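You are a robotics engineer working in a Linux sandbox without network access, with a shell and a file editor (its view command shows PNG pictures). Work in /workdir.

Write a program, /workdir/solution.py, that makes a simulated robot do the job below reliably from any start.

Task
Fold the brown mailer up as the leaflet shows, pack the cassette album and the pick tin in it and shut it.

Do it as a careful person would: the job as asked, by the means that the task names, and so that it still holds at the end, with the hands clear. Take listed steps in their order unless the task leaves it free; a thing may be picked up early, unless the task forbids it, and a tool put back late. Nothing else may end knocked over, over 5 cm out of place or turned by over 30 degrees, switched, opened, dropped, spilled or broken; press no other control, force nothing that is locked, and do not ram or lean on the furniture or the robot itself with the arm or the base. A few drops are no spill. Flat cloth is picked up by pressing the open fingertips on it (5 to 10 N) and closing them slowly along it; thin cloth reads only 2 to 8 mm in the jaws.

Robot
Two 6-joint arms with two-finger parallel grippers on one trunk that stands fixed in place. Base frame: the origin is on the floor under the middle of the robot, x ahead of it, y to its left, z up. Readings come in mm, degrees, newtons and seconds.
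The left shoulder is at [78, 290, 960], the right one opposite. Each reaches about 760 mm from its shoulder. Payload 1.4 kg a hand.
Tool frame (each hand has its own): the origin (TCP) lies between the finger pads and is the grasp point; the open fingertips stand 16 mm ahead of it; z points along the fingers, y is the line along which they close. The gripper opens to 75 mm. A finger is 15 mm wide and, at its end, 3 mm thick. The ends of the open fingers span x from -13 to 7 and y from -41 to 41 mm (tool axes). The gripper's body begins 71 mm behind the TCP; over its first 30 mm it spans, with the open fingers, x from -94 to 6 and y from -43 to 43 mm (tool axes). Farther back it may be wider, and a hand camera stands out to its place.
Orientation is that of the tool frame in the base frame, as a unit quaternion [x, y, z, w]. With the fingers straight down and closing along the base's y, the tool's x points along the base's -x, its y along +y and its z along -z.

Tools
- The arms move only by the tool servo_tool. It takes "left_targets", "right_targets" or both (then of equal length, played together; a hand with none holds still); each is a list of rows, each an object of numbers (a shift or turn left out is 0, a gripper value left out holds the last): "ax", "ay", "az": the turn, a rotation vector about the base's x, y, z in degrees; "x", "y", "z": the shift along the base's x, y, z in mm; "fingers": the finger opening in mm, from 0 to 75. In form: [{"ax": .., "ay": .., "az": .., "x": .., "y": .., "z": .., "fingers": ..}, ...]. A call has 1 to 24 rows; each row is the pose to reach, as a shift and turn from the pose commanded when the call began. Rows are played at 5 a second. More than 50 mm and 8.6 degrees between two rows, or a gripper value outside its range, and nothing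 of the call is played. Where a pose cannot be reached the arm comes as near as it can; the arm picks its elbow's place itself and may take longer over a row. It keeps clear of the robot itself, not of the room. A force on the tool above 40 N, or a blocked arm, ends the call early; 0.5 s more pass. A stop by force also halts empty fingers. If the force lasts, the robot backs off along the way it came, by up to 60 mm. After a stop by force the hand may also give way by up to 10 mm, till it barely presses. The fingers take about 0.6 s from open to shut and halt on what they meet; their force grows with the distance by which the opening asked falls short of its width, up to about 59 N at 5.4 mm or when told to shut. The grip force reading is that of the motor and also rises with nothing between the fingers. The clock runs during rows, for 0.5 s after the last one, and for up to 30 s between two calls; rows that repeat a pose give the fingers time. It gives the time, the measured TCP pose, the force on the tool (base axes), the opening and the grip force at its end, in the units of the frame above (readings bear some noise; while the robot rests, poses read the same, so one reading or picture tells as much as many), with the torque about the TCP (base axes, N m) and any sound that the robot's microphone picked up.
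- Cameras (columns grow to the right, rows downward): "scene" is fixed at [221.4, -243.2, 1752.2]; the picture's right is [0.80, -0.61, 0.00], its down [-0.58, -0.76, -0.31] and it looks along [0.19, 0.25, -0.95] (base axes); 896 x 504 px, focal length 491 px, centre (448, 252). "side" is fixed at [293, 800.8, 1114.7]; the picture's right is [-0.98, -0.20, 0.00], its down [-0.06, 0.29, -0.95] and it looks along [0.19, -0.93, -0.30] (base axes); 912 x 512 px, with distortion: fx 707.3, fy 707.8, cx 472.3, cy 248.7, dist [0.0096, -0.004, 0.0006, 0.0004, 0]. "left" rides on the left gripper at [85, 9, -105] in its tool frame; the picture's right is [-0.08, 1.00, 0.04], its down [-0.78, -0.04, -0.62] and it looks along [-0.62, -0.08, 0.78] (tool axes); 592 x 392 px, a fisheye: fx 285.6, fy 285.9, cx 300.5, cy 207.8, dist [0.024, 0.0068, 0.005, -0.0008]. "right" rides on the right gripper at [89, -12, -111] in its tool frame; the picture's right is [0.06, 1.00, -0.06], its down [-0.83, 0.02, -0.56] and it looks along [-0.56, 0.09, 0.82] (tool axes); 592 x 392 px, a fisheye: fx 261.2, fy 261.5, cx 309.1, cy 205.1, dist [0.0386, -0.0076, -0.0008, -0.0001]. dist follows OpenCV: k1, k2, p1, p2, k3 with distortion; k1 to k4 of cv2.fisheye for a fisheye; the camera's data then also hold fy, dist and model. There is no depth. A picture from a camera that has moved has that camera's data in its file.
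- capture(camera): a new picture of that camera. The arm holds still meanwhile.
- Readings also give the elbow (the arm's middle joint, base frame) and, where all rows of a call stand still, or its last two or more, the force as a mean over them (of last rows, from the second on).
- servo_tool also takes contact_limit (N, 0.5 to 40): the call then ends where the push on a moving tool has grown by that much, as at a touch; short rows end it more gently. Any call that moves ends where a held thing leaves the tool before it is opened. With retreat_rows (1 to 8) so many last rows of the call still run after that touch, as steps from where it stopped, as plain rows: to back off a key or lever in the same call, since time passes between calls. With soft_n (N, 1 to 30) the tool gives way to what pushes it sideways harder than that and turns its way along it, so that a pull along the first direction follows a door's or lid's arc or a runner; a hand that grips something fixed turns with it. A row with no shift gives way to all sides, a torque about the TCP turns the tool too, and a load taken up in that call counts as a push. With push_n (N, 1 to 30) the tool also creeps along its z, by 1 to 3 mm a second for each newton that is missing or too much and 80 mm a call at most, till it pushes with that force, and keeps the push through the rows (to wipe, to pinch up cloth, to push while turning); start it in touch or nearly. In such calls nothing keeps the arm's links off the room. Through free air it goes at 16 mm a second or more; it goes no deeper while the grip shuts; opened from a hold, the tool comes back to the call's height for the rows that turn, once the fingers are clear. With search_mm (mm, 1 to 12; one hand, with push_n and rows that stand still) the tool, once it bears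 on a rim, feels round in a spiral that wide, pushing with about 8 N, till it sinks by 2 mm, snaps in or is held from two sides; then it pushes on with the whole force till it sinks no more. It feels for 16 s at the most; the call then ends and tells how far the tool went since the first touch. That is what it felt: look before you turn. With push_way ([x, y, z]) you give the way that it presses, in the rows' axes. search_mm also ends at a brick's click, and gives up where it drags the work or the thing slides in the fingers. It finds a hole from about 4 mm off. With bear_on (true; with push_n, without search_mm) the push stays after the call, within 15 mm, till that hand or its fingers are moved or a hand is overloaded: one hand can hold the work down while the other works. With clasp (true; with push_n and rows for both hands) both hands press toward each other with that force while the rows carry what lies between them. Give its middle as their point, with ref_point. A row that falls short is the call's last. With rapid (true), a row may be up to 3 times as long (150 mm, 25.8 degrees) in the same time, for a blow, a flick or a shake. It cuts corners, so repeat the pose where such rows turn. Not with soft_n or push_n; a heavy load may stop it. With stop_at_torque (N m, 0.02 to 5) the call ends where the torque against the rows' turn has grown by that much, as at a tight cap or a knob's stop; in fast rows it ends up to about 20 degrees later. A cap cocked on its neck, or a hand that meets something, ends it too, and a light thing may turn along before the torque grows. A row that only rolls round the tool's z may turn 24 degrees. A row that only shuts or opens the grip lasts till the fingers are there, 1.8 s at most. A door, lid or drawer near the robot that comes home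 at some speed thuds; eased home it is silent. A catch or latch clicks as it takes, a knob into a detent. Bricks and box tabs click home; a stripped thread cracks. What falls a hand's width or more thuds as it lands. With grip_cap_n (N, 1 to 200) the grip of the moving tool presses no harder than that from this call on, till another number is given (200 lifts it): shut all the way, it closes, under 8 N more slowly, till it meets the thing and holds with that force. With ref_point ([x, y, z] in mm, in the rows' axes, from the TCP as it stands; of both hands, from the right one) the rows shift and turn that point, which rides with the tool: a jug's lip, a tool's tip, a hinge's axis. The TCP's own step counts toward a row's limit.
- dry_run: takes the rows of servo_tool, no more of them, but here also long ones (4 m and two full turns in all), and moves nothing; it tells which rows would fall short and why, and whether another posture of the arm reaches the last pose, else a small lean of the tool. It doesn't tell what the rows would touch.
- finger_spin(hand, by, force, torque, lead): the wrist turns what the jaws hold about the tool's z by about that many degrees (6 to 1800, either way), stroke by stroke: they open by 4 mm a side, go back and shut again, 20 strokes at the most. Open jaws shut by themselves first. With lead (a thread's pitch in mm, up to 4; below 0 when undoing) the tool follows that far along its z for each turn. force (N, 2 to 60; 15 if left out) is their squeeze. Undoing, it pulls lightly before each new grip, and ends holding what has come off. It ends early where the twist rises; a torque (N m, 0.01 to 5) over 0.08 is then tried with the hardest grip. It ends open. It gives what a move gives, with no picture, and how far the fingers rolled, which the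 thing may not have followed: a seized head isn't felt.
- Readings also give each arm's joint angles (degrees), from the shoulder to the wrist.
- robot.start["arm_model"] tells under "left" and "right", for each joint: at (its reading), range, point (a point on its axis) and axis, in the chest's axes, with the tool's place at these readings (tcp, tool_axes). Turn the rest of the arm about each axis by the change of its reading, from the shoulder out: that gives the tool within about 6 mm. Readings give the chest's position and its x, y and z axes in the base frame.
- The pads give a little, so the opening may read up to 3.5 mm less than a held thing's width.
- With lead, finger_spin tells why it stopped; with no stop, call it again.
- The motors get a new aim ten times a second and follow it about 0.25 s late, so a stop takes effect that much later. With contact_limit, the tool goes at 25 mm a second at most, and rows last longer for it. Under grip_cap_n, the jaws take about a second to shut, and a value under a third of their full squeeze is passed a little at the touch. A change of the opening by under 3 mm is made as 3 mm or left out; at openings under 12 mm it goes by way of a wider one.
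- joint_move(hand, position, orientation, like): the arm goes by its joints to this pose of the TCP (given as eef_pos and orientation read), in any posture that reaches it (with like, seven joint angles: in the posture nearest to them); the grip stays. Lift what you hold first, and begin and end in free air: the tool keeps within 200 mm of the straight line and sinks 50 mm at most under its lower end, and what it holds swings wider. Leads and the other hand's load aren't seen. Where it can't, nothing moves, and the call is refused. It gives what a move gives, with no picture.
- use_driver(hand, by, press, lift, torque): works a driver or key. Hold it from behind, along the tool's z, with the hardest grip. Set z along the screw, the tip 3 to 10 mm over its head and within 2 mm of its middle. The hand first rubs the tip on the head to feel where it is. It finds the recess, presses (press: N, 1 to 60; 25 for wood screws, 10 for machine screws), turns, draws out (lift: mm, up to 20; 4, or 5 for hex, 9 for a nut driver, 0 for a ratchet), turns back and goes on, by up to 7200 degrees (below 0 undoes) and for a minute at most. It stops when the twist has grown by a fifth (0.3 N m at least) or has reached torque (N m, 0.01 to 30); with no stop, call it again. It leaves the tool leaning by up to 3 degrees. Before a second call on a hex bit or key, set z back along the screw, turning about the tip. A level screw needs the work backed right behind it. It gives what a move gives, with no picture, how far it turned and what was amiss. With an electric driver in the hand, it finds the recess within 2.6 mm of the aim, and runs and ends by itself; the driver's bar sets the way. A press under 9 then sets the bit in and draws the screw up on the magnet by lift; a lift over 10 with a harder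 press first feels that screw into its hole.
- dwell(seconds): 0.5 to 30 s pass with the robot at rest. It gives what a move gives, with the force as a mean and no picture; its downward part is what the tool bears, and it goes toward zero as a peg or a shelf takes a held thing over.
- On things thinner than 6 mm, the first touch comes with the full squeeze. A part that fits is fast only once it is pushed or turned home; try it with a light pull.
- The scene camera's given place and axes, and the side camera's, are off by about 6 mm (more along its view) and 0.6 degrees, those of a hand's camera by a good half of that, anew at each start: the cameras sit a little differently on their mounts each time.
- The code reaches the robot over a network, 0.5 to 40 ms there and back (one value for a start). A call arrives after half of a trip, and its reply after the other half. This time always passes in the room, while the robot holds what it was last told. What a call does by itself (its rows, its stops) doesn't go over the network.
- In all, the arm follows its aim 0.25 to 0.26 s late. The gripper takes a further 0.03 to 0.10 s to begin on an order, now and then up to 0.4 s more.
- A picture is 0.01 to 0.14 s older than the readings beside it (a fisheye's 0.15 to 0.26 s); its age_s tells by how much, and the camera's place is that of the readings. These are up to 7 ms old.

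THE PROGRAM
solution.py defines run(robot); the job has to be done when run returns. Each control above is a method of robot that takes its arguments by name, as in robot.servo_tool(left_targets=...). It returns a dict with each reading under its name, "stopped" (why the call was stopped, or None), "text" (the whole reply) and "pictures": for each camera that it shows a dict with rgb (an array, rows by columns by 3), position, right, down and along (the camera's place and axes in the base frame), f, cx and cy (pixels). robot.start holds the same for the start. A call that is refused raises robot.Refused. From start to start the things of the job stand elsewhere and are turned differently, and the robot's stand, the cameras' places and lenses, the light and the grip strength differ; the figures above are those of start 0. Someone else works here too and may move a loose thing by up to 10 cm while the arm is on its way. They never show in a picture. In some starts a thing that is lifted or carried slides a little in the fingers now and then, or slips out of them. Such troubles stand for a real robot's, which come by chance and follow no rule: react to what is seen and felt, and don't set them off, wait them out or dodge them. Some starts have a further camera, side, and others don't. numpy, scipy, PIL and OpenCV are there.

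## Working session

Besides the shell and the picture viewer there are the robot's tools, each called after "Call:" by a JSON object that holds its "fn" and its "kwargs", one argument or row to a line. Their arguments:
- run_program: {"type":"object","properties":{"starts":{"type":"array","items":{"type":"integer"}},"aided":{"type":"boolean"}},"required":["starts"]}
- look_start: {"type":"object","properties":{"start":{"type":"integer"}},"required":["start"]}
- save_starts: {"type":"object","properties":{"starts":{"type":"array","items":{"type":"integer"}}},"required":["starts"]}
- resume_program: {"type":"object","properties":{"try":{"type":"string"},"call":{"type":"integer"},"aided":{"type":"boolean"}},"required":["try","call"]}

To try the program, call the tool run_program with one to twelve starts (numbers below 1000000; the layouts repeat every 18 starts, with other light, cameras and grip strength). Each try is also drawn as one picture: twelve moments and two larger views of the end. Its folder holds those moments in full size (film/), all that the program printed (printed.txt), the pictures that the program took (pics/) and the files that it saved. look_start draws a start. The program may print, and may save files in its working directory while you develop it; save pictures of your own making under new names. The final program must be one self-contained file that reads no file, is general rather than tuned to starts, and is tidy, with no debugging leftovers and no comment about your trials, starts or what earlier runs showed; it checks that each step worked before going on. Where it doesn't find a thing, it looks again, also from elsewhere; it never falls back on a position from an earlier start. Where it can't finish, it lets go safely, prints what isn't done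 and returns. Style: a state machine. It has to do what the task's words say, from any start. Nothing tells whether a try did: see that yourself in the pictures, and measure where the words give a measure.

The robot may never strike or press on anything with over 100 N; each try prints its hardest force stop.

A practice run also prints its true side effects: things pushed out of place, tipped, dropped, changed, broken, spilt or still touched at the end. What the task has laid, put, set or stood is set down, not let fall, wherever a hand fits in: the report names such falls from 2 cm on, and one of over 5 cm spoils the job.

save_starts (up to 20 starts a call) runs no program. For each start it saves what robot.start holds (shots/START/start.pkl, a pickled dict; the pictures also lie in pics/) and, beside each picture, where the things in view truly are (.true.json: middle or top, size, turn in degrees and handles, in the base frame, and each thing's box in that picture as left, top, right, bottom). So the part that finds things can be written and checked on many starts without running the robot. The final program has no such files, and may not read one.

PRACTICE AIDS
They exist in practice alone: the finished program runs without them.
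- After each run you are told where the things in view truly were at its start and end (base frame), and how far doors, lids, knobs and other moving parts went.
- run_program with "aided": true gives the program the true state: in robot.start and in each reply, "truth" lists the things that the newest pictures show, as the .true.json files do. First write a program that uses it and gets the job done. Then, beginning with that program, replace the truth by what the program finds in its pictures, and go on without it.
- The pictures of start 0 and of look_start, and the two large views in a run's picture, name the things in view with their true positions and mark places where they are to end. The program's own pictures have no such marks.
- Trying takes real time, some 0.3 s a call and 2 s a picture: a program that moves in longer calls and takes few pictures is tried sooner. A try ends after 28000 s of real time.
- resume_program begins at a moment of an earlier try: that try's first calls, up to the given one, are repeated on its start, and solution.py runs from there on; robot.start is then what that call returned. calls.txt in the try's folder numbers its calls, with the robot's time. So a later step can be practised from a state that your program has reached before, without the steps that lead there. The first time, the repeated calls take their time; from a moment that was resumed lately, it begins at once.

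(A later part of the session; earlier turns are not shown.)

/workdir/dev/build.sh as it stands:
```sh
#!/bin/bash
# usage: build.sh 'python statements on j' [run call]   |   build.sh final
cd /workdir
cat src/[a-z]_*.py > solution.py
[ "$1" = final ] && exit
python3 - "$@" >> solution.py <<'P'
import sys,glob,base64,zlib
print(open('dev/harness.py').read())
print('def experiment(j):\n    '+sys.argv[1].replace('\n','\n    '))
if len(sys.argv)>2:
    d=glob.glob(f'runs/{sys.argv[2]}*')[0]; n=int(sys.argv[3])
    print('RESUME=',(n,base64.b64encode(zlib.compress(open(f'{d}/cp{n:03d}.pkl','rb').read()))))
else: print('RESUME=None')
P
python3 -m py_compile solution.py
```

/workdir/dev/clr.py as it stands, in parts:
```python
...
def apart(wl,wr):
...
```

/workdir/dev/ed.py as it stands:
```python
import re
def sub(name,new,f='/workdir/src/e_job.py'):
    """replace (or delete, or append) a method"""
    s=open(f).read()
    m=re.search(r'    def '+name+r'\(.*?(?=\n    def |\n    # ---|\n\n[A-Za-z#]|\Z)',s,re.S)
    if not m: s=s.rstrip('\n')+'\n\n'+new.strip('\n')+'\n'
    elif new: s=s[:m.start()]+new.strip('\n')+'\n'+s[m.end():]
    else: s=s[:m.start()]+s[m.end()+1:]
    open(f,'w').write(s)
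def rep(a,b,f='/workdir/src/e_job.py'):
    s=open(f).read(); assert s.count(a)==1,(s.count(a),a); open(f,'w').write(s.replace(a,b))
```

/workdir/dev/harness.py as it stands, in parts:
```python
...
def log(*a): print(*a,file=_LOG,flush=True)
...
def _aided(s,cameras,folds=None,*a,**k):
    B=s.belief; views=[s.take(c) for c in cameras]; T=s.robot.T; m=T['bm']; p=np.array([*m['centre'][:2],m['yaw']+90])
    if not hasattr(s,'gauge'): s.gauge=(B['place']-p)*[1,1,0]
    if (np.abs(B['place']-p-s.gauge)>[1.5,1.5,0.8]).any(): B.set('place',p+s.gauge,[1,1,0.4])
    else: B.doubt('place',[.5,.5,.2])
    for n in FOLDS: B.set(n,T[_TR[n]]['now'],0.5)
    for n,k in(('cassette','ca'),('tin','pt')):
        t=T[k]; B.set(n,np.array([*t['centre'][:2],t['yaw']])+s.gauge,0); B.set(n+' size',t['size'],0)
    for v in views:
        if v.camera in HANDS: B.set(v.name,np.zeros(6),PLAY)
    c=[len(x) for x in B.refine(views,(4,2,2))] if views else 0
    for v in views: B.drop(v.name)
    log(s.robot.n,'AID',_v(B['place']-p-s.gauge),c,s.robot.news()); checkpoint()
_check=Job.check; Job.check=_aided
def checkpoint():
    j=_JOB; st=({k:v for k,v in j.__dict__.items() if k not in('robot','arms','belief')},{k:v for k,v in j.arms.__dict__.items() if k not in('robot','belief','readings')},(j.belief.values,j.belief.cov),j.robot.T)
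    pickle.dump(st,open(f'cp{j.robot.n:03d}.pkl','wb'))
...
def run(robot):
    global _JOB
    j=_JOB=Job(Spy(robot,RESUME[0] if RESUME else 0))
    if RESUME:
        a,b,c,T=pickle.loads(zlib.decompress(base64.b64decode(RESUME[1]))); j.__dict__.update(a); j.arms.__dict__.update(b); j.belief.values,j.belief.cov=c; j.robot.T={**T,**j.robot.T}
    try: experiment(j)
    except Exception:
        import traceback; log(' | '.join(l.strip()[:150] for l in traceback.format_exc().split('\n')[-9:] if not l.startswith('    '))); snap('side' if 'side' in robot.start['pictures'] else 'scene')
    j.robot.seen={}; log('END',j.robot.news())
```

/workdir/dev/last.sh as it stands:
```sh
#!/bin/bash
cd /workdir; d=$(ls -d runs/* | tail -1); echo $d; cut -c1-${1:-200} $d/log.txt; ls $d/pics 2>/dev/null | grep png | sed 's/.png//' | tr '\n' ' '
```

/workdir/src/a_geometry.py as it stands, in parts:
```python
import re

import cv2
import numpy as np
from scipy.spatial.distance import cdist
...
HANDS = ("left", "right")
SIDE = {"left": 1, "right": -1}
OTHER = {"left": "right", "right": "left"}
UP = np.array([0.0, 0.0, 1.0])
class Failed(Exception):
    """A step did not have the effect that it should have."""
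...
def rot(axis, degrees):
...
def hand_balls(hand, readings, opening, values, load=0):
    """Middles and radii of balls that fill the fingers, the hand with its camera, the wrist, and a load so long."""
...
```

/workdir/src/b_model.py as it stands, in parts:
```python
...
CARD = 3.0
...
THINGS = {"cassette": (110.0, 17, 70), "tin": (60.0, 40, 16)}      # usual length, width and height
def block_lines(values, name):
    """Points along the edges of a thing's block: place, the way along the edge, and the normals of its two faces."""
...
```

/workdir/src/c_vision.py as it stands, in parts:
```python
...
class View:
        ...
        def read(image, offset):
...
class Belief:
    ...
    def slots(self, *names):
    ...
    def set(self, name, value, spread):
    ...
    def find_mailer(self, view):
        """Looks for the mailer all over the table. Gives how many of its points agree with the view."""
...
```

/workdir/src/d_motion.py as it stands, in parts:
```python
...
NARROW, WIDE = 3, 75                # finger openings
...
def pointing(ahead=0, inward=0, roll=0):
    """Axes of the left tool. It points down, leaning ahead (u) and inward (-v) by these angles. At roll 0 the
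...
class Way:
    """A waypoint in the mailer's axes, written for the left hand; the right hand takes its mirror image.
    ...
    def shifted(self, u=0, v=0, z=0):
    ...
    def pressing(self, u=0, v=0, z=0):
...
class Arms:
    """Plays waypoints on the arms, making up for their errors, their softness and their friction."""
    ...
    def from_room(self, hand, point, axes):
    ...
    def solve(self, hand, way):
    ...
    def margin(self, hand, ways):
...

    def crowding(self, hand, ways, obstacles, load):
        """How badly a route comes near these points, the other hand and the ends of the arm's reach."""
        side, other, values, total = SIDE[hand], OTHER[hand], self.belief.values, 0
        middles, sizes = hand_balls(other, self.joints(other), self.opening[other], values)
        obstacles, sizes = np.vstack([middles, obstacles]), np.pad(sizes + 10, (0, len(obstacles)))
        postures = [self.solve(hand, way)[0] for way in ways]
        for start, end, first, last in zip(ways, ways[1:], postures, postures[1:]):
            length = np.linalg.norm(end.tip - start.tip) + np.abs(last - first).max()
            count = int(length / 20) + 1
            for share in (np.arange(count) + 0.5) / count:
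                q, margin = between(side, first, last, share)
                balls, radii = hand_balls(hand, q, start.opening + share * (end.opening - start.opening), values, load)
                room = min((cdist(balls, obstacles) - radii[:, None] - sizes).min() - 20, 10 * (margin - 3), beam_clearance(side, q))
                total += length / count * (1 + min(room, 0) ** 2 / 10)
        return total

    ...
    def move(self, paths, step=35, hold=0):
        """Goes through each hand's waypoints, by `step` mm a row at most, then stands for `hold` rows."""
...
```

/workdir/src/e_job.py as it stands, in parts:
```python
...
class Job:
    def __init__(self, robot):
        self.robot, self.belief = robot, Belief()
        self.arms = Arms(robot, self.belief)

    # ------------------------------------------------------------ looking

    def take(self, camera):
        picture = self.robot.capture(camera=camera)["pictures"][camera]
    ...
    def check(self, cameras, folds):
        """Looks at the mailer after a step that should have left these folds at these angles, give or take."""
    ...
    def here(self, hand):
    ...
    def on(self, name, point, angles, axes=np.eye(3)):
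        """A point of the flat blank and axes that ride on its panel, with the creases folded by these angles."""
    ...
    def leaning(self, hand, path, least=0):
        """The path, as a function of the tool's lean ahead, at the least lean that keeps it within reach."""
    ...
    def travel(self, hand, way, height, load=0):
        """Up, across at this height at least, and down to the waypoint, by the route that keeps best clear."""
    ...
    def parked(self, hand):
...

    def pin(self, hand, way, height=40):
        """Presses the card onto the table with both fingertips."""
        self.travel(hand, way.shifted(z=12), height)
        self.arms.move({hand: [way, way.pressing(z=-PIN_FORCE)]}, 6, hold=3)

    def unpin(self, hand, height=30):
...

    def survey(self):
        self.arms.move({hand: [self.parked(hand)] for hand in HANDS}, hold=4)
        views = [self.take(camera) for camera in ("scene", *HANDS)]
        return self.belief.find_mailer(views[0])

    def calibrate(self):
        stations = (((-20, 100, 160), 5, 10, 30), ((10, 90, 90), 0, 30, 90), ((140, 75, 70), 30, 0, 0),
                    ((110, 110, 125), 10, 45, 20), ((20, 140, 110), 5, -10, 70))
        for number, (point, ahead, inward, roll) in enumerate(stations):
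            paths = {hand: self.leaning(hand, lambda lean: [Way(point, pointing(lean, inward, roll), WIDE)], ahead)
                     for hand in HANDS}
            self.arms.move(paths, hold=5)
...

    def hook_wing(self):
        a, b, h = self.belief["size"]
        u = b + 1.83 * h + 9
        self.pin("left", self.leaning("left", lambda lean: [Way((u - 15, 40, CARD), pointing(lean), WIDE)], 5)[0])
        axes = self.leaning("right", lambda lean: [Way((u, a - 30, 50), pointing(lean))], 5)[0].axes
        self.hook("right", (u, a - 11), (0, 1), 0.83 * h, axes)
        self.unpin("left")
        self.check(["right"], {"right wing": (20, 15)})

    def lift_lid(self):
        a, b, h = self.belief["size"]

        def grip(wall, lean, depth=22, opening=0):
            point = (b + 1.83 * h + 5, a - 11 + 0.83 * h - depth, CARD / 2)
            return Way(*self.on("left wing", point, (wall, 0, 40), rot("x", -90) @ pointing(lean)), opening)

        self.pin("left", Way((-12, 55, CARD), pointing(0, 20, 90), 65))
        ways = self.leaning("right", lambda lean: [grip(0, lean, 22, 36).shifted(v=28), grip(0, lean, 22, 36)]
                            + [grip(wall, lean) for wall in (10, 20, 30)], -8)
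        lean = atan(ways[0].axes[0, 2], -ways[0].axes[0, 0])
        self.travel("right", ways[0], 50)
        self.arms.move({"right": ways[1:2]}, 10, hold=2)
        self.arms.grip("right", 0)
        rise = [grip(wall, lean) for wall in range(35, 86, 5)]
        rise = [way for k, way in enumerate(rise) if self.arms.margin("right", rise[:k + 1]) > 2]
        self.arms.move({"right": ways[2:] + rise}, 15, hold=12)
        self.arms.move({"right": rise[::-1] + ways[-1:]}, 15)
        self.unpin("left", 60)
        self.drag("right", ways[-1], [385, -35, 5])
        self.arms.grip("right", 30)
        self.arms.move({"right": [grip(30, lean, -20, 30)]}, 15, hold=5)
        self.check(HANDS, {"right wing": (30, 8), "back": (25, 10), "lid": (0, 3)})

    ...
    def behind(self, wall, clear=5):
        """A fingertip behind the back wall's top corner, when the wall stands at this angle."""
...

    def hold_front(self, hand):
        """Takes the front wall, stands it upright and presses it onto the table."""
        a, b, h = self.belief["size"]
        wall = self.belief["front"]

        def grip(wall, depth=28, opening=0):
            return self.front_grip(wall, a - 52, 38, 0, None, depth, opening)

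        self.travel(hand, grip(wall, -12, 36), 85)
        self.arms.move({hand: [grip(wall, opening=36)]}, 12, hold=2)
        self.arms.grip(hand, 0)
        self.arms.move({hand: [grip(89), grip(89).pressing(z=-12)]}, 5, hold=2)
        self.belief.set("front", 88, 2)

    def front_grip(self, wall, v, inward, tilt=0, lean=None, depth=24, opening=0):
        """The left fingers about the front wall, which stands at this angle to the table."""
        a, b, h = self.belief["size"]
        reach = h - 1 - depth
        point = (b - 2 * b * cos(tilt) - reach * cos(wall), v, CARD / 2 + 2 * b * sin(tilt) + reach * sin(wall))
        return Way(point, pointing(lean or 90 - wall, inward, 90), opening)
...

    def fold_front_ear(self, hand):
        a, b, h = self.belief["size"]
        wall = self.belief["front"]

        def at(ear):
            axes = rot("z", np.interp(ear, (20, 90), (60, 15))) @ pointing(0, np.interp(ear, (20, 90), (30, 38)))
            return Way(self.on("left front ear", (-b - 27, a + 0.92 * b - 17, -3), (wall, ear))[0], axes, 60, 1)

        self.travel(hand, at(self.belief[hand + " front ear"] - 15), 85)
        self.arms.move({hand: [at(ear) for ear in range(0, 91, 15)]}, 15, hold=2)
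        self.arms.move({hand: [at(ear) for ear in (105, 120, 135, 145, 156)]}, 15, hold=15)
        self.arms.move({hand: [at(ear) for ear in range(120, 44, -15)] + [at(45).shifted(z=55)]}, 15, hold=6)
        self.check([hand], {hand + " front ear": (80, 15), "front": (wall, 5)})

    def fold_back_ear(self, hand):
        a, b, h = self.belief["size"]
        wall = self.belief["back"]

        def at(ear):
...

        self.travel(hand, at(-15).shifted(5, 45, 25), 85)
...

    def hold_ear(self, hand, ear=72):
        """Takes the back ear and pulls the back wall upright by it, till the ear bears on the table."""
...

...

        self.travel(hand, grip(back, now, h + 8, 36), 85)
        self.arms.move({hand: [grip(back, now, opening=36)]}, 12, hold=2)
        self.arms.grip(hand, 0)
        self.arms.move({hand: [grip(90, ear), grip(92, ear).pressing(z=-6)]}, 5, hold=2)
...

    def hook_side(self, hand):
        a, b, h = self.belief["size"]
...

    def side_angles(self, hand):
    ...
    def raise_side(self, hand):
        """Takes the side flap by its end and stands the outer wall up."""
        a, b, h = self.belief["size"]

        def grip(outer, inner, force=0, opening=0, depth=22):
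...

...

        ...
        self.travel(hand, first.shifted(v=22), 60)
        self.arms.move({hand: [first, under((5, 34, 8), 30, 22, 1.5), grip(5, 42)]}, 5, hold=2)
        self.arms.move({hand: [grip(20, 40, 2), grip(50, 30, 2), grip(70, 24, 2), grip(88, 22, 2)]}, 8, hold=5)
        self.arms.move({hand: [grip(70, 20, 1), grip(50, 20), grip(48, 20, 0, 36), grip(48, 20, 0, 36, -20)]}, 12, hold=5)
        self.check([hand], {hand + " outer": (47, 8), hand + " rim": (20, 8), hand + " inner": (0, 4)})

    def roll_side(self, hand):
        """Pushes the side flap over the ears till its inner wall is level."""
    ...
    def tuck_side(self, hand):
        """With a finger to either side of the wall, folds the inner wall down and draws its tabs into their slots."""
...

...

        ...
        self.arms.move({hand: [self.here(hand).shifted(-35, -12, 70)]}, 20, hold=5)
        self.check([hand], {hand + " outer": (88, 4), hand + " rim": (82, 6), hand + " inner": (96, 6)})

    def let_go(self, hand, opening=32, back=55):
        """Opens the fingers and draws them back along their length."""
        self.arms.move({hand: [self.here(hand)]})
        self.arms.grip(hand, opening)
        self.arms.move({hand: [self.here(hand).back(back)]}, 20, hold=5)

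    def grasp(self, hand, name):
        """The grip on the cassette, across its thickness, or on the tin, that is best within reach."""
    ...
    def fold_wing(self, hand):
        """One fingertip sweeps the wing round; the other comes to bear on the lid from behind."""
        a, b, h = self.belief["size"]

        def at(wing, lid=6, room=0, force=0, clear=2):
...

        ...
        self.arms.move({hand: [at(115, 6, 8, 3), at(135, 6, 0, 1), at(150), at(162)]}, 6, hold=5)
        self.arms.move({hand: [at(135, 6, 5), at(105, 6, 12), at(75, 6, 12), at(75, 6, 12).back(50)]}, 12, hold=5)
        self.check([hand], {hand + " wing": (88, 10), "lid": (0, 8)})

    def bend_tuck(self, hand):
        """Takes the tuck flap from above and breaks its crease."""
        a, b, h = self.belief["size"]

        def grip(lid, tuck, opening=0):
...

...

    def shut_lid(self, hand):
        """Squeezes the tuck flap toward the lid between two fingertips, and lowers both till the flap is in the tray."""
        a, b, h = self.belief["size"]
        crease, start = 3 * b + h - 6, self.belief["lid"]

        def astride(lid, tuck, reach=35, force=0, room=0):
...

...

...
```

```bash
cd /workdir && python3 - <<'P'
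import sys; sys.path.insert(0,'dev')
from ed import *
M='/workdir/src/d_motion.py'; G='/workdir/src/a_geometry.py'
rep('import re\n','import re\nfrom collections import Counter\nfrom enum import Enum\n',G)
rep('''    def crowding(self''','''    def apart(self, ways):
        """The room between the two hands, each at its waypoint."""
        (one, radii), (other, sizes) = (hand_balls(hand, self.solve(hand, way)[0], way.opening, self.belief.values)
                                        for hand, way in ways.items())
        return (cdist(one, other) - radii[:, None] - sizes).min()

    def crowding(self''',M)
rep('''        self.arms = Arms(robot, self.belief)
''','''        self.arms = Arms(robot, self.belief)
        self.work_place = None                  # where the mailer is folded
        self.held = dict.fromkeys(HANDS)        # what each hand holds
        self.locked, self.packed = set(), set()
''')
rep('''    def pin(self''','''    def step_aside(self, hand):
        way = Way((0, 200, 110), pointing(10, 30, 30), 60)
        if np.linalg.norm(self.here(hand).tip - way.tip) > 25:
            self.travel(hand, way, 90)

    def pinch(self, hand, part):
        """Shuts the fingers on a panel."""
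        self.held[hand] = part
        if not 0.8 < self.arms.grip(hand, 0) < 8:
            raise Failed(f"the {hand} hand missed the {part}")

    def release(self, hand):
        """Lets go of what the hand holds of the mailer, and takes the hand out of the way."""
        if self.held[hand]:
            self.let_go(hand, 32, 70 if self.held[hand] == "ear" else 55)
        self.step_aside(hand)

    def pin(self''')
sub('survey','''
    def survey(self):
        self.arms.move({hand: [self.parked(hand)] for hand in HANDS}, hold=4)
        views = [self.take(camera) for camera in ("scene", *HANDS)]
        if self.belief.find_mailer(views[0]) < 150:
            raise Failed("the mailer is not to be seen")
        self.calibrate()
        self.check([], {})
        x, y, _ = self.belief["place"]
        self.work_place = np.array([max(297 + 1.7 * self.belief["size"][1], x - 25), np.clip(y / 4, -30, -5), 0])
''')
sub('hook_wing','''
    def hook_wing(self):
        a, b, h = self.belief["size"]
        u = b + 1.83 * h + 9
        hook = self.leaning("right", lambda lean: [Way((u, a - 30, 50), pointing(lean))], 5)[0]
        pins = [Way((u - 15, v, CARD), rot("z", -swing) @ pointing(lean), WIDE)
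                for swing, v in ((0, 40), (25, 45), (50, 55)) for lean in range(5, 42, 6)]
        self.pin("left", max(pins, key=lambda pin: min(self.arms.margin("left", [pin]), 5)
                             + min(self.arms.apart({"left": pin, "right": hook}), 35) / 10))
        self.hook("right", (u, a - 11), (0, 1), 0.83 * h, hook.axes)
        self.unpin("left", 60)
        self.check(["right"], {"right wing": (25, 10)})
''')
sub('lift_lid','''
    def take_wing(self):
        """Pinches the lid's wing. Gives the grip as a function of the back wall's angle."""
        a, b, h = self.belief["size"]
        back = self.belief["back"]

        def grip(wall, lean, depth=22, opening=0):
            point = (b + 1.83 * h + 5, a - 11 + 0.83 * h - depth, CARD / 2)
            return Way(*self.on("left wing", point, (wall, 0, 40), rot("x", -90) @ pointing(lean)), opening)

        def approach(lean):
            return [grip(back, lean, 22, 36).shifted(v=28), grip(back, lean, 22, 36)]

        lean = max(range(-8, 33, 4), key=lambda lean: min(self.arms.margin("right", approach(lean) + [grip(30, lean)]), 5))
        self.travel("right", approach(lean)[0], 50)
        self.arms.move({"right": approach(lean)[1:]}, 10, hold=2)
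        self.pinch("right", "wing")
        return lambda wall, *rest: grip(wall, lean, *rest)

    def lift_lid(self):
        """Raises lid and back wall by the wing, and draws the mailer by it to where both hands reach all of it."""
        flat = self.belief["back"] < 15
        if flat:
            self.pin("left", Way((-12, 55, CARD), pointing(0, 20, 90), 65))
        grip, rest = self.take_wing(), max(self.belief["back"], 30)
        if flat:
            rise = [grip(wall) for wall in range(10, 86, 5)]
            rise = [way for k, way in enumerate(rise) if self.arms.margin("right", rise[:k + 1]) > 2 or k < 5]
            self.arms.move({"right": rise}, 15, hold=12)
            self.arms.move({"right": rise[:3:-1]}, 15)
            self.unpin("left", 60)
            self.belief.set("back", rest, 5)
        self.step_aside("left")
        self.drag("right", grip(rest))
        self.let_go("right", 30, 42)
        self.check(HANDS, {"right wing": (30, 8), "back": (rest - 3, 8), "lid": (0, 3)})
''')
sub('drag','''
    def drag(self, hand, way):
        self.belief.set("place", self.work_place, [8, 8, 4])
        self.arms.move({hand: [way]}, 8, hold=2)

    def in_place(self, slack=1):
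        return (np.abs(self.belief["place"] - self.work_place) < slack * np.array([15, 25, 7])).all()
''')
sub('hold_front','''
    def hold_front(self, hand):
        """Takes the front wall, stands it upright and presses it onto the table."""
        if self.held[hand] == "front wall":
            return
        self.release(OTHER[hand])
        a, wall = self.belief["size"][0], self.belief["front"]

        def grip(wall, depth=28, opening=0):
            return self.front_grip(wall, a - 52, 38, 0, None, depth, opening)

        self.travel(hand, grip(wall, -12, 36), 85)
        self.arms.move({hand: [grip(wall, opening=36)]}, 12, hold=2)
        self.pinch(hand, "front wall")
        if not self.in_place(0.7):
            self.drag(hand, grip(89))
        self.arms.move({hand: [grip(89), grip(89).pressing(z=-12)]}, 5, hold=3)
        self.check(HANDS, {"front": (88, 2)})
''')
rep('''        self.arms.move({hand: [grip(back, now, opening=36)]}, 12, hold=2)
        self.arms.grip(hand, 0)''','''        self.arms.move({hand: [grip(back, now, opening=36)]}, 12, hold=2)
        self.pinch(hand, "ear")''')
rep('''grip(5, 42)]}, 5, hold=2)
''','''grip(5, 42)]}, 5)
        self.pinch(hand, "side flap")
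''')
rep('''12, hold=5)
        self.check([hand], {hand + " outer": (47''','''12, hold=5)
        self.held[hand] = None
        self.check([hand], {hand + " outer": (47''')
rep('''        self.arms.grip(hand, opening)
''','''        self.arms.grip(hand, opening)
        self.held[hand] = None
''')
for m in('fold_front_ear','fold_back_ear','hook_side'):
    rep(f'    def {m}(self, hand):\n',f'    def {m}(self, hand):\n        self.hold_front(OTHER[hand])\n')
rep('''stands the outer wall up."""\n''','''stands the outer wall up."""\n        self.hold_front(OTHER[hand])\n''')
rep('''on the lid from behind."""\n''','''on the lid from behind."""\n        self.hold_front(OTHER[hand])\n''')
rep('''breaks its crease."""\n''','''breaks its crease."""\n        self.hold_front(OTHER[hand])\n''')
rep('''        self.arms.grip(hand, 0)
        self.arms.move({hand: [grip(4, 30), grip(-3, 55), grip(-9, 75), grip(-15, 99)]}, 8, hold=5)''','''        self.pinch(hand, "tuck flap")
        last = self.leaning(hand, lambda give: [grip(-15 - give / 4, 99)])
        self.arms.move({hand: [grip(4, 30), grip(-3, 55), grip(-9, 75), *last]}, 8, hold=5)''')
rep('''.back(50)]}, 12, hold=5)
        self.check([hand], {"tuck"''','''.back(50)]}, 12, hold=5)
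        self.held[hand] = None
        self.check([hand], {"tuck"''')
rep('''    def let_go(self''','''    def lock_side(self, hand):
        """Rolls the side flap over the ears into its slots. Till one side is locked, the back wall has to be held upright."""
        helper = OTHER[hand]
        self.hold_front(helper)
        self.roll_side(hand)
        if not self.locked:
            self.let_go(helper)
            self.hold_ear(helper)
        self.tuck_side(hand)
        if not self.locked:
            self.release(helper)
        self.check([hand], {hand + " outer": (88, 4), hand + " rim": (82, 6), hand + " inner": (96, 6), "back": (86, 5)})
        outer, rim, inner = self.side_angles(hand)
        if outer > 80 and rim + inner > 165:
            self.locked.add(hand)

    def let_go(self''')
rep('''hold=5)
        self.check([hand], {hand + " outer": (88, 4), hand + " rim": (82, 6), hand + " inner": (96, 6)})
''','hold=5)\n')
sub('fetch','''
    def fetch(self, name, lift):
        """Picks a thing up with the hand on its side. Gives that hand."""
        hand = "left" if self.belief[name][1] > self.work_place[1] else "right"
        way, width = self.grasp(hand, name)
        self.travel(hand, way.back(50), 110)
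        self.check([hand], {})
        way, width = self.grasp(hand, name)
        self.arms.move({hand: [way.back(40), way]}, 12, hold=2)
        self.held[hand] = name
        if abs(self.arms.grip(hand, 0, 20) - width) > 8:
            self.let_go(hand, way.opening)
            raise Failed(f"the {hand} hand missed the {name}")
        self.arms.move({hand: [self.here(hand).shifted(z=lift)]}, 20, hold=2)
        return hand

    def in_the_way(self, name):
        """Whether a thing stands where the hands will pass when they fold the mailer."""
        u, v, z = (block_lines(self.belief.values, name)[0] - [*self.work_place[:2], self.belief["table"]]).T
        return ((np.abs(v) < 268) & (u < 235) | (np.abs(v) < 340) & (u < 85) & (z > 30)).any()

    def set_aside(self, name):
        """Moves a thing out of the hands' way, just above the table."""
        hand = self.fetch(name, 10)
        u = np.clip(self.belief[name][0], self.belief["place"][0] + 40, self.work_place[0] + 100)
        if name == "cassette":
            point, axes = [u, self.work_place[1] + SIDE[hand] * 362, self.belief["cassette size"][2] - 26], pointing()
        else:
            point, axes = [u, self.work_place[1] + SIDE[hand] * 320, 4], pointing(35)
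        way = Way(*self.arms.from_room(hand, point + self.belief["table"] * UP, axes), 0)
        self.arms.move({hand: [way.shifted(z=10)]}, 15, hold=2)
        self.arms.move({hand: [way, way.pressing(z=-2)]}, 4, hold=2)
        self.let_go(hand, min(self.arms.readings[hand + "_finger_gap"] + 30, WIDE), 60)
        self.check([hand], {})

    def pack(self, name):
        for hand in HANDS:
            self.release(hand)
        hand = self.fetch(name, 70)
        (self.lay_cassette if name == "cassette" else self.lay_tin)(hand)
        self.held[hand] = None
        self.check([hand], {})
''')
rep('''till the flap is in the tray."""
''','''till the flap is in the tray."""
        self.release(OTHER[hand])
        self.check([hand], {})
''')
open('/workdir/src/f_machine.py','w').write('''
    # ------------------------------------------------------------ the state machine

    def next_state(self):
        """The first step whose result is not there, by what was last seen, and what it is to be done to."""
        fold = self.belief
        if self.work_place is None:
            return State.SURVEY, ()
        for name in THINGS:
            if len(self.locked) < 2 and self.in_the_way(name):
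                return State.SET_ASIDE, (name,)
        if fold["front"] < 33:
            if fold["back"] < 15 and fold["right wing"] < 15:
                return State.HOOK_WING, ()
            if fold["back"] < 15 or not self.in_place(1.5):
                return State.LIFT_LID, ()
            return State.FOLD_BACK if fold["back"] < 60 else State.RAISE_FRONT, ()
        if fold["front"] < 72 and not self.locked:
            return State.FOLD_FRONT, ()
        for hand in HANDS:
            for ear, state in (("back", State.FOLD_BACK_EAR), ("front", State.FOLD_FRONT_EAR)):
                if fold[f"{hand} {ear} ear"] < 65 and fold[hand + " outer"] < 25:
                    return state, (hand,)
        for hand in HANDS[::-1]:
            if hand not in self.locked:
                if sum(self.side_angles(hand)) < 18:
                    return State.HOOK_SIDE, (hand,)
                return State.RAISE_SIDE if fold[hand + " outer"] < 30 else State.LOCK_SIDE, (hand,)
        for name in THINGS:
            if name not in self.packed:
                return State.PACK, (name,)
        if fold["lid"] < 30:
            for hand in HANDS[::-1]:
                if fold[hand + " wing"] < 78:
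                    return State.FOLD_WING, (hand,)
            if fold["tuck"] < 35:
                return State.BEND_TUCK, ("left",)
        return (State.SHUT_LID, ("left",)) if fold["lid"] < 85 else (State.DONE, ())

    def recover(self):
        for hand in HANDS:
            self.let_go(hand, max(self.arms.opening[hand], 32 * bool(self.held[hand])), 45)
        for hand in HANDS:
            self.step_aside(hand)
        self.check(HANDS, {})

    def run(self):
        tries = Counter()
        while True:
            state, arguments = self.next_state()
            tries[state, arguments] += 1
            if state is State.DONE or tries[state, arguments] > TRIES:
                break
            try:
                getattr(self, state.name.lower())(*arguments)
            except Failed as failure:
                print(f"While trying to {state.value.format(*arguments)}: {failure}")
                self.recover()
        for hand in HANDS:
            self.release(hand)


class State(Enum):
    SURVEY = "find the mailer, the cassette and the tin"
    SET_ASIDE = "move the {} out of the way"
    HOOK_WING = "get a wing of the lid off the table"
    LIFT_LID = "lift the lid"
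    FOLD_BACK = "fold up the back wall"
    RAISE_FRONT = "get the front wall off the table"
    FOLD_FRONT = "fold up the front wall"
    FOLD_BACK_EAR = "fold in the {} back ear"
    FOLD_FRONT_EAR = "fold in the {} front ear"
    HOOK_SIDE = "get the {} side flap off the table"
    RAISE_SIDE = "fold up the {} side wall"
    LOCK_SIDE = "roll the {} side wall into its slots"
    PACK = "pack the {}"
    FOLD_WING = "fold in the lid's {} wing"
    BEND_TUCK = "fold the tuck flap"
    SHUT_LID = "shut the lid"
    DONE = "done"


TRIES = 3


def run(robot):
    Job(robot).run()
''')
H='/workdir/dev/harness.py'
rep("views=[s.take(c) for c in cameras]; T=s.robot.T","views=[s.take(c) for c in (('left','right','scene') if cameras else ())]; views=[v for v in views if v.camera in cameras]; T=s.robot.T",H)
rep("""B.set(n+' size',t['size'],0)
""","""B.set(n+' size',t['size'],0)
        (s.packed.add if np.hypot(*(np.array(t['centre'][:2])-p[:2]))<45 else s.packed.discard)(n)
""",H)
rep("def checkpoint():","""_ns=Job.next_state; STOP=[]
import time
def _n(s):
    r=_ns(s); log(s.robot.n,'STATE',r[0].name,*r[1],f"t={s.arms.readings['t']:.0f}"); checkpoint()
    if r[0].name in STOP: raise SystemExit
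    return r
Job.next_state=_n
def print(*a,_p=print,**k): _p(*a,**k) if k else log('FAIL',*a)
def checkpoint():""",H)
rep("    except Exception:\n        import traceback","    except SystemExit: pass\n    except Exception:\n        import traceback",H)
P
cat > dev/sum.py <<'P'
import sys,glob,re
# sum.py N : one line per run for the last N runs (or given run prefixes)
ds=sorted(glob.glob('/workdir/runs/*'))
ds=ds[-int(sys.argv[1]):] if len(sys.argv[1])<3 else [glob.glob(f'/workdir/runs/{a}*')[0] for a in sys.argv[1:]]
for d in ds:
    o=[]; L=open(d+'/log.txt').read().split('\n'); seen=[]; last=''
    for l in L:
        w=l.split()
        if 'STATE' in l:
            k=' '.join(w[2:-1]); last=f'{w[0]}:{k} {w[-1]}'
            if k in seen: o.append(f'again {w[0]}:{k}')
            seen.append(k)
        elif l.startswith(('FAIL','Traceback','VIS')) or 'Error' in l or 'Failed' in l: o.append(l.replace('FAIL While trying to ','!')[:130])
        elif '??' in l: o.append('short'+w[1])
        elif '!!' in l and 'click' not in l: o.append(' '.join(w[1:])[:50])
    print(d.split('/')[-1],'; '.join(o),'=>',last,'' if 'DONE' in last else L[-2][:200])
P
dev/build.sh 'j.run()'
```

```text
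(no output)
```

Call:
{"fn": "run_program", "kwargs": {
  "starts": [1,5,10,11],
  "aided": true
}}

```text
start 1: the program ran to its end; ended at 677 s after 356 calls; force stops 0; side effects: none; picture: runs/085_start1/film.png
truly, at the start (base frame, mm): brown mailer middle [449.0, -113.0, 750.0], turned -90.0 degrees; cassette album middle [571.0, 206.0, 782.0], turned -89.0 degrees; brown mailer inside top [453.0, -113.0, 751.0], turned -90.0 degrees; pick tin middle [613.0, -450.0, 756.0], turned -142.0 degrees; brown mailer right inner wall middle [451.0, -301.0, 750.0], turned to 0.0 degrees (shut 90.0, open 0.0); brown mailer right front ear middle [363.0, -228.0, 750.0], turned to -0.0 degrees (shut 90.0, open 0.0); brown mailer right wall top middle [450.0, -268.0, 750.0], turned to 0.0 degrees (shut 90.0, open 0.0); brown mailer right outer wall middle [450.0, -235.0, 750.0], turned to -0.0 degrees (shut 90.0, open 0.0); brown mailer left inner wall middle [447.0, 75.0, 750.0], turned to 0.0 degrees (shut 90.0, open 0.0); hi-hat stand top cymbal middle [382.0, 816.0, 869.0], slid to -0.0 (shut 0.0, open 28.0); brown mailer left wall top middle [448.0, 42.0, 750.0], turned to 0.0 degrees (shut 90.0, open 0.0)
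truly, at the end (base frame, mm): brown mailer middle [431.0, -12.0, 750.0], turned -85.0 degrees; cassette album middle [425.0, -1.0, 760.0], turned -106.0 degrees; brown mailer inside top [435.0, -12.0, 751.0], turned -85.0 degrees; pick tin middle [412.0, -7.0, 776.0], turned 170.0 degrees; brown mailer left lid wing middle [462.0, 78.0, 868.0], turned to 70.1 degrees (shut 90.0, open 0.0); brown mailer right lid wing middle [477.0, -91.0, 868.0], turned to 84.2 degrees (shut 90.0, open 0.0); brown mailer right wall top middle [439.0, -100.0, 810.0], turned to 80.0 degrees (shut 90.0, open 0.0); brown mailer left wall top middle [423.0, 76.0, 810.0], turned to 80.1 degrees (shut 90.0, open 0.0); brown mailer right outer wall middle [439.0, -103.0, 780.0], turned to 89.6 degrees (shut 90.0, open 0.0); brown mailer left outer wall middle [422.0, 79.0, 780.0], turned to 89.6 degrees (shut 90.0, open 0.0); brown mailer right inner wall middle [438.0, -96.0, 781.0], turned to 99.3 degrees (shut 90.0, open 0.0); brown mailer left inner wall middle [423.0, 72.0, 781.0], turned to 99.1 degrees (shut 90.0, open 0.0); brown mailer right front ear middle [406.0, -103.0, 779.0], turned to 89.5 degrees (shut 90.0, open 0.0); brown mailer right back ear middle [471.0, -97.0, 779.0], turned to 89.5 degrees (shut 90.0, open 0.0); brown mailer left front ear middle [390.0, 72.0, 779.0], turned to 89.5 degrees (shut 90.0, open 0.0); brown mailer left back ear middle [455.0, 78.0, 779.0], turned to 89.5 degrees (shut 90.0, open 0.0)
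truly, parts that move: brown mailer right inner wall turns from 90 (shut) to 0 (open) degrees: 0 at the start, -0.1 to 110.5 on the way, 99.3 at the end; brown mailer right front ear turns from 90 (shut) to 0 (open) degrees: -0 at the start, -34.4 to 157.2 on the way, 89.5 at the end; brown mailer right wall top turns from 90 (shut) to 0 (open) degrees: 0 at the start, 0 to 96.7 on the way, 80 at the end; brown mailer right outer wall turns from 90 (shut) to 0 (open) degrees: -0 at the start, -0 to 90.4 on the way, 89.6 at the end; brown mailer left inner wall turns from 90 (shut) to 0 (open) degrees: 0 at the start, 0 to 108.5 on the way, 99.1 at the end; hi-hat stand top cymbal slides from 0 (shut) to 28 (open) mm: -0 at the start, -0 to -0 on the way, -0 at the end; brown mailer left wall top turns from 90 (shut) to 0 (open) degrees: 0 at the start, 0 to 98.8 on the way, 80.1 at the end; brown mailer front wall turns from 90 (shut) to 0 (open) degrees: 0 at the start, 0 to 148.5 on the way, 89.5 at the end

start 5: the program ran to its end; ended at 47 s after 40 calls; force stops 0; side effects: none; picture: runs/085_start5/film.png
truly, at the start (base frame, mm): brown mailer middle [297.0, -27.0, 747.0], turned -103.0 degrees; cassette album middle [426.0, 261.0, 780.0], turned -85.0 degrees; brown mailer inside top [301.0, -28.0, 749.0], turned -103.0 degrees; pick tin middle [357.0, -467.0, 754.0], turned -48.0 degrees; brown mailer right inner wall middle [256.0, -207.0, 747.0], turned to 0.0 degrees (shut 90.0, open 0.0); brown mailer right back ear middle [358.0, -166.0, 747.0], turned to 0.0 degrees (shut 90.0, open 0.0); brown mailer right wall top middle [263.0, -178.0, 747.0], turned to 0.0 degrees (shut 90.0, open 0.0); brown mailer right outer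 wall middle [269.0, -148.0, 747.0], turned to 0.0 degrees (shut 90.0, open 0.0); brown mailer right lid wing middle [452.0, -170.0, 747.0], turned to 0.0 degrees (shut 90.0, open 0.0); brown mailer right front ear middle [182.0, -126.0, 747.0], turned to -0.0 degrees (shut 90.0, open 0.0); brown mailer back wall middle [386.0, -47.0, 747.0], turned to -0.0 degrees (shut 90.0, open 0.0); brown mailer left inner wall middle [337.0, 154.0, 747.0], turned to 0.0 degrees (shut 90.0, open 0.0); brown mailer lid middle [474.0, -66.0, 747.0], turned to -0.0 degrees (shut 90.0, open 0.0); brown mailer left wall top middle [330.0, 125.0, 747.0], turned to 0.0 degrees (shut 90.0, open 0.0); brown mailer front wall middle [207.0, -7.0, 747.0], turned to 0.0 degrees (shut 90.0, open 0.0); brown mailer left front ear middle [235.0, 113.0, 747.0], turned to -0.0 degrees (shut 90.0, open 0.0)
truly, at the end (base frame, mm): brown mailer middle [297.0, -27.0, 747.0], turned -103.0 degrees; cassette album middle [426.0, 261.0, 780.0], turned -85.0 degrees; brown mailer inside top [301.0, -28.0, 749.0], turned -103.0 degrees; pick tin middle [357.0, -467.0, 754.0], turned -48.0 degrees; brown mailer right outer wall middle [269.0, -148.0, 747.0], turned to 0.0 degrees (shut 90.0, open 0.0); brown mailer right wall top middle [263.0, -178.0, 747.0], turned to 0.0 degrees (shut 90.0, open 0.0); brown mailer left outer wall middle [324.0, 95.0, 747.0], turned to 0.0 degrees (shut 90.0, open 0.0); brown mailer left wall top middle [330.0, 125.0, 747.0], turned to 0.0 degrees (shut 90.0, open 0.0); brown mailer right inner wall middle [256.0, -207.0, 747.0], turned to 0.0 degrees (shut 90.0, open 0.0); brown mailer left inner wall middle [337.0, 154.0, 747.0], turned to 0.0 degrees (shut 90.0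, open 0.0); brown mailer right back ear middle [358.0, -166.0, 747.0], turned to 0.0 degrees (shut 90.0, open 0.0); brown mailer left back ear middle [412.0, 73.0, 747.0], turned to 0.0 degrees (shut 90.0, open 0.0); brown mailer right front ear middle [182.0, -126.0, 747.0], turned to -0.0 degrees (shut 90.0, open 0.0); brown mailer left front ear middle [235.0, 113.0, 747.0], turned to -0.0 degrees (shut 90.0, open 0.0); brown mailer back wall middle [386.0, -47.0, 747.0], turned to -0.0 degrees (shut 90.0, open 0.0); brown mailer right lid wing middle [452.0, -170.0, 747.0], turned to 0.0 degrees (shut 90.0, open 0.0)
truly, parts that move: brown mailer right inner wall turns from 90 (shut) to 0 (open) degrees: 0 at the start, 0 to 0 on the way, 0 at the end; brown mailer right back ear turns from 90 (shut) to 0 (open) degrees: 0 at the start, 0 to 0 on the way, 0 at the end; brown mailer right wall top turns from 90 (shut) to 0 (open) degrees: 0 at the start, 0 to 0 on the way, 0 at the end; brown mailer right outer wall turns from 90 (shut) to 0 (open) degrees: 0 at the start, 0 to 0 on the way, 0 at the end; brown mailer right lid wing turns from 90 (shut) to 0 (open) degrees: 0 at the start, 0 to 0 on the way, 0 at the end; brown mailer right front ear turns from 90 (shut) to 0 (open) degrees: -0 at the start, -0 to -0 on the way, -0 at the end; brown mailer back wall turns from 90 (shut) to 0 (open) degrees: -0 at the start, -0 to -0 on the way, -0 at the end; brown mailer left inner wall turns from 90 (shut) to 0 (open) degrees: 0 at the start, 0 to 0 on the way, 0 at the end

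start 10: the program ran to its end; ended at 665 s after 354 calls; force stops 0; side effects: none; picture: runs/085_start10/film.png
truly, at the start (base frame, mm): brown mailer middle [448.0, 128.0, 739.0], turned -91.0 degrees; cassette album middle [489.0, 434.0, 770.0], turned -74.0 degrees; brown mailer inside top [452.0, 128.0, 740.0], turned -91.0 degrees; pick tin middle [594.0, -239.0, 745.0], turned -95.0 degrees; brown mailer left front ear middle [370.0, 251.0, 739.0], turned to -0.0 degrees (shut 90.0, open 0.0); brown mailer front wall middle [366.0, 130.0, 739.0], turned to 0.0 degrees (shut 90.0, open 0.0); brown mailer left outer wall middle [451.0, 257.0, 739.0], turned to -0.0 degrees (shut 90.0, open 0.0); brown mailer left wall top middle [452.0, 289.0, 739.0], turned to 0.0 degrees (shut 90.0, open 0.0); brown mailer left inner wall middle [453.0, 320.0, 739.0], turned to 0.0 degrees (shut 90.0, open 0.0); brown mailer left back ear middle [532.0, 247.0, 739.0], turned to 0.0 degrees (shut 90.0, open 0.0); brown mailer right front ear middle [364.0, 9.0, 739.0], turned to -0.0 degrees (shut 90.0, open 0.0); brown mailer back wall middle [530.0, 126.0, 739.0], turned to -0.0 degrees (shut 90.0, open 0.0); brown mailer right outer wall middle [445.0, -1.0, 739.0], turned to -0.0 degrees (shut 90.0, open 0.0); brown mailer left lid wing middle [614.0, 234.0, 739.0], turned to 0.0 degrees (shut 90.0, open 0.0); brown mailer right wall top middle [444.0, -33.0, 739.0], turned to 0.0 degrees (shut 90.0, open 0.0); brown mailer right back ear middle [526.0, 5.0, 739.0], turned to 0.0 degrees (shut 90.0, open 0.0)
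truly, at the end (base frame, mm): brown mailer middle [424.0, -1.0, 739.0], turned -91.0 degrees; cassette album middle [437.0, -3.0, 749.0], turned -93.0 degrees; brown mailer inside top [427.0, -1.0, 740.0], turned -91.0 degrees; pick tin middle [434.0, -7.0, 765.0], turned 177.0 degrees; brown mailer left wall top middle [426.0, 96.0, 796.0], turned to 80.0 degrees (shut 90.0, open 0.0); brown mailer right wall top middle [422.0, -98.0, 796.0], turned to 79.4 degrees (shut 90.0, open 0.0); brown mailer left outer wall middle [426.0, 100.0, 767.0], turned to 89.6 degrees (shut 90.0, open 0.0); brown mailer right outer wall middle [422.0, -101.0, 767.0], turned to 89.6 degrees (shut 90.0, open 0.0); brown mailer left inner wall middle [425.0, 93.0, 769.0], turned to 99.2 degrees (shut 90.0, open 0.0); brown mailer left lid wing middle [426.0, 89.0, 773.0], turned to 89.0 degrees (shut 90.0, open 0.0); brown mailer left front ear middle [395.0, 97.0, 766.0], turned to 89.5 degrees (shut 90.0, open 0.0); brown mailer left back ear middle [455.0, 96.0, 765.0], turned to 89.5 degrees (shut 90.0, open 0.0); brown mailer right inner wall middle [422.0, -94.0, 769.0], turned to 99.7 degrees (shut 90.0, open 0.0); brown mailer right lid wing middle [423.0, -90.0, 773.0], turned to 89.0 degrees (shut 90.0, open 0.0); brown mailer right front ear middle [392.0, -98.0, 766.0], turned to 89.5 degrees (shut 90.0, open 0.0); brown mailer right back ear middle [451.0, -98.0, 765.0], turned to 89.5 degrees (shut 90.0, open 0.0)
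truly, parts that move: brown mailer left front ear turns from 90 (shut) to 0 (open) degrees: -0 at the start, -22.3 to 152.5 on the way, 89.5 at the end; brown mailer front wall turns from 90 (shut) to 0 (open) degrees: 0 at the start, 0 to 144.4 on the way, 89.1 at the end; brown mailer left outer wall turns from 90 (shut) to 0 (open) degrees: -0 at the start, -0 to 90.4 on the way, 89.6 at the end; brown mailer left wall top turns from 90 (shut) to 0 (open) degrees: 0 at the start, 0 to 99.4 on the way, 80 at the end; brown mailer left inner wall turns from 90 (shut) to 0 (open) degrees: 0 at the start, -0.4 to 110.5 on the way, 99.2 at the end; brown mailer left back ear turns from 90 (shut) to 0 (open) degrees: 0 at the start, -0.6 to 150.6 on the way, 89.5 at the end; brown mailer right front ear turns from 90 (shut) to 0 (open) degrees: -0 at the start, -22.3 to 148.9 on the way, 89.5 at the end; brown mailer back wall turns from 90 (shut) to 0 (open) degrees: -0 at the start, -0 to 140.9 on the way, 91.3 at the end

start 11: the program ran to its end; ended at 747 s after 403 calls; force stops 0; side effects: none; picture: runs/085_start11/film.png
truly, at the start (base frame, mm): brown mailer middle [304.0, 9.0, 733.0], turned -63.0 degrees; cassette album middle [381.0, 329.0, 765.0], turned -91.0 degrees; brown mailer inside top [308.0, 10.0, 735.0], turned -63.0 degrees; pick tin middle [459.0, -310.0, 739.0], turned 56.0 degrees; brown mailer right outer wall middle [358.0, -100.0, 733.0], turned to -0.0 degrees (shut 90.0, open 0.0); brown mailer left back ear middle [326.0, 148.0, 733.0], turned to 0.0 degrees (shut 90.0, open 0.0); brown mailer right front ear middle [283.0, -130.0, 733.0], turned to -0.0 degrees (shut 90.0, open 0.0); brown mailer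 right wall top middle [372.0, -127.0, 733.0], turned to 0.0 degrees (shut 90.0, open 0.0); brown mailer left outer wall middle [250.0, 117.0, 733.0], turned to -0.0 degrees (shut 90.0, open 0.0); brown mailer left wall top middle [237.0, 144.0, 733.0], turned to 0.0 degrees (shut 90.0, open 0.0); brown mailer right inner wall middle [385.0, -154.0, 733.0], turned to 0.0 degrees (shut 90.0, open 0.0); brown mailer back wall middle [378.0, 46.0, 733.0], turned to -0.0 degrees (shut 90.0, open 0.0); brown mailer left inner wall middle [223.0, 171.0, 733.0], turned to 0.0 degrees (shut 90.0, open 0.0); brown mailer front wall middle [231.0, -28.0, 733.0], turned to 0.0 degrees (shut 90.0, open 0.0); brown mailer left lid wing middle [406.0, 173.0, 733.0], turned to 0.0 degrees (shut 90.0, open 0.0); brown mailer right back ear middle [429.0, -58.0, 733.0], turned to 0.0 degrees (shut 90.0, open 0.0)
truly, at the end (base frame, mm): brown mailer middle [375.0, 1.0, 733.0], turned -87.0 degrees; cassette album middle [394.0, 0.0, 742.0], turned -88.0 degrees; brown mailer inside top [379.0, 2.0, 735.0], turned -87.0 degrees; pick tin middle [378.0, 4.0, 758.0], turned 3.0 degrees; brown mailer left wall top middle [371.0, 92.0, 788.0], turned to 80.0 degrees (shut 90.0, open 0.0); brown mailer right wall top middle [380.0, -89.0, 788.0], turned to 79.5 degrees (shut 90.0, open 0.0); brown mailer left outer wall middle [370.0, 95.0, 760.0], turned to 89.6 degrees (shut 90.0, open 0.0); brown mailer left inner wall middle [371.0, 88.0, 762.0], turned to 99.1 degrees (shut 90.0, open 0.0); brown mailer left lid wing middle [371.0, 84.0, 765.0], turned to 88.9 degrees (shut 90.0, open 0.0); brown mailer right outer wall middle [380.0, -92.0, 760.0], turned to 89.6 degrees (shut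 90.0, open 0.0); brown mailer left front ear middle [339.0, 90.0, 759.0], turned to 89.5 degrees (shut 90.0, open 0.0); brown mailer left back ear middle [401.0, 93.0, 759.0], turned to 89.5 degrees (shut 90.0, open 0.0); brown mailer right inner wall middle [380.0, -85.0, 762.0], turned to 99.6 degrees (shut 90.0, open 0.0); brown mailer right lid wing middle [380.0, -81.0, 765.0], turned to 88.9 degrees (shut 90.0, open 0.0); brown mailer right back ear middle [410.0, -87.0, 759.0], turned to 89.5 degrees (shut 90.0, open 0.0); brown mailer right front ear middle [349.0, -91.0, 759.0], turned to 89.5 degrees (shut 90.0, open 0.0)
truly, parts that move: brown mailer right outer wall turns from 90 (shut) to 0 (open) degrees: -0 at the start, -0 to 90.5 on the way, 89.6 at the end; brown mailer left back ear turns from 90 (shut) to 0 (open) degrees: 0 at the start, -6 to 150.3 on the way, 89.5 at the end; brown mailer right front ear turns from 90 (shut) to 0 (open) degrees: -0 at the start, -27.9 to 156.2 on the way, 89.5 at the end; brown mailer right wall top turns from 90 (shut) to 0 (open) degrees: 0 at the start, 0 to 92.7 on the way, 79.5 at the end; brown mailer left outer wall turns from 90 (shut) to 0 (open) degrees: -0 at the start, -0 to 90.5 on the way, 89.6 at the end; brown mailer left wall top turns from 90 (shut) to 0 (open) degrees: 0 at the start, 0 to 99.4 on the way, 80 at the end; brown mailer right inner wall turns from 90 (shut) to 0 (open) degrees: 0 at the start, -4.4 to 107.2 on the way, 99.6 at the end; brown mailer back wall turns from 90 (shut) to 0 (open) degrees: -0 at the start, -0 to 143.1 on the way, 91.3 at the end
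```

```bash
cd /workdir; python3 dev/sum.py 4
```

```text
085_start1 306 stopped in row 7 (left hand): the held thing l; !fold the tuck flap: the left hand missed the tuck flap; again 320:FOLD_WING left; again 335:FOLD_WING left; again 342:BEND_TUCK left; 343 stopped in row 6 (left hand): the held thing l; again 351:FOLD_WING left => 351:FOLD_WING left t=663 END bm=[431,-12,750]-85/0 ca=[425,-1,760]-106/90 pt=[412,-7,776]170/0 riw=99 rfe=90 rwt=80 row=90 liw=99 lwt=80 F=90 rbe=90 B=89 rlw=84 low=90 lfe=90 lbe=90 llw=70 L=-1 T=48
085_start10 again 46:HOOK_WING; again 341:SHUT_LID left => 353:DONE t=662 
085_start11 again 46:HOOK_WING; again 58:HOOK_WING; short87; short89; short90; short91; short92; short93; short94; short95; short96; again 105:LIFT_LID; again 116:FOLD_BACK; again 215:HOOK_SIDE right; again 276:HOOK_SIDE left => 402:DONE t=743 
085_start5 short17; short18; 19 stopped in row 3 (left hand): the arm was block; !find the mailer, the cassette and the tin: a move was stopped: stopped in row 3 (left hand): the arm was blocked (forearm on the ; short22; short23; short24; short25; short26; short27; short28; short29; short30; short32; short33; short34; short35; short36; short37; short38; short39; File "solution.py", line 849, in obstacles | File "solution.py", line 286, in block_lines | KeyError: 'cassette' |  => 0:SURVEY t=0 END bm=[297,-27,747]-103/0 ca=[426,261,780]-85/0 pt=[357,-467,754]-48/0
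```

```bash
cd /workdir; ls -d runs/08[4-9]*; for s in 1 5 10 11; do ls -l --time-style=+%T runs/085_start$s/{cp000.pkl,log.txt,film.png} | awk '{printf "%s ", $6}'; echo; done; cut -c1-170 runs/085_start5/log.txt | head -20; sed -n '18,20p' runs/085_start5/calls.txt | cut -c1-300
```

```text
runs/085_start1
runs/085_start10
runs/085_start11
runs/085_start5
08:21:59 00:00:00 08:40:34 
08:21:58 00:00:00 08:22:47 
08:21:58 00:00:00 08:39:59 
08:21:59 00:00:00 08:41:23 
0 STATE SURVEY t=0
1 survey l(-94 420 190) g75 e(1 0 0) F(1 1 0) r(-95 420 187) g75 e(0 0 -3) F(0 0 1)  bm=[297,-27,747]-103/0 ca=[426,261,780]-85/0 pt=[357,-467,754]-48/0
5 calibrate l(-21 100 160) g75 e(-1 0 0) F(-1 0 0) r(-20 99 159) g75 e(0 -1 -1) F(-1 1 0)  
7 LOOK ('left', 'right') (296.1 -27.4 -12.3)  506 | 
8 calibrate l(8 91 89) g75 e(-2 1 -1) F(0 0 0) r(9 91 90) g75 e(-1 1 0) F(1 -1 0)  
10 LOOK ('left', 'right') (294.5 -28.3 -12.4)  545 | 
11 calibrate l(139 74 71) g75 e(-1 -1 1) F(-2 1 0) r(142 74 71) g75 e(2 -1 1) F(-1 1 0)  
13 LOOK ('left', 'right') (295.6 -27.5 -12.6)  197 | 
14 calibrate l(109 112 123) g75 e(-1 2 -2) F(0 0 0) r(109 111 124) g75 e(-1 1 -1) F(1 0 -1)  
16 LOOK ('left', 'right') (294.3 -28.1 -12.6)  409 | 
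   ?? 17 ['left hand out of reach, approached as far as the arm can: row 13 (row 13: the arm would meet the other arm; short by 3.0 mm and 3.0 degrees)']
   ?? 18 ['left hand out of reach, approached as far as the arm can: row 3 (row 3: the arm would meet the other arm; short by 2.0 mm and 3.0 degrees)']
   !! 19 stopped in row 3 (left hand): the arm was blocked (forearm on the other arm); the commande
19 calibrate l(20 143 110) g75 e(0 3 0) F(0 0 0) r(20 143 111) g75 e(0 3 1) F(0 0 0)  
FAIL While trying to find the mailer, the cassette and the tin: a move was stopped: stopped in row 3 (left hand): the arm was blocked (forearm on the other arm); the comm
20 let_go l(20 143 109) g75 e(0 0 0) F(0 0 0)  
   ?? 22 ['left hand out of reach, approached as far as the arm can: row 1 (row 1: the arm would meet the other arm; short by 6.0 mm and 0.0 degrees)']
   ?? 23 ['left hand out of reach, approached as far as the arm can: row 1 (row 1: the arm would meet the other arm; short by 7.0 mm and 0.0 degrees)']
   ?? 24 ['left hand out of reach, approached as far as the arm can: row 1 (row 1: the arm would meet the other arm; short by 13.0 mm and 0.0 degrees)']
   ?? 25 ['left hand out of reach, approached as far as the arm can: row 1 (row 1: the arm would meet the other arm; short by 12.0 mm and 0.0 degrees)']
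18 29.9 s servo_tool
19 30.9 s servo_tool
20 32.0 s servo_tool
```

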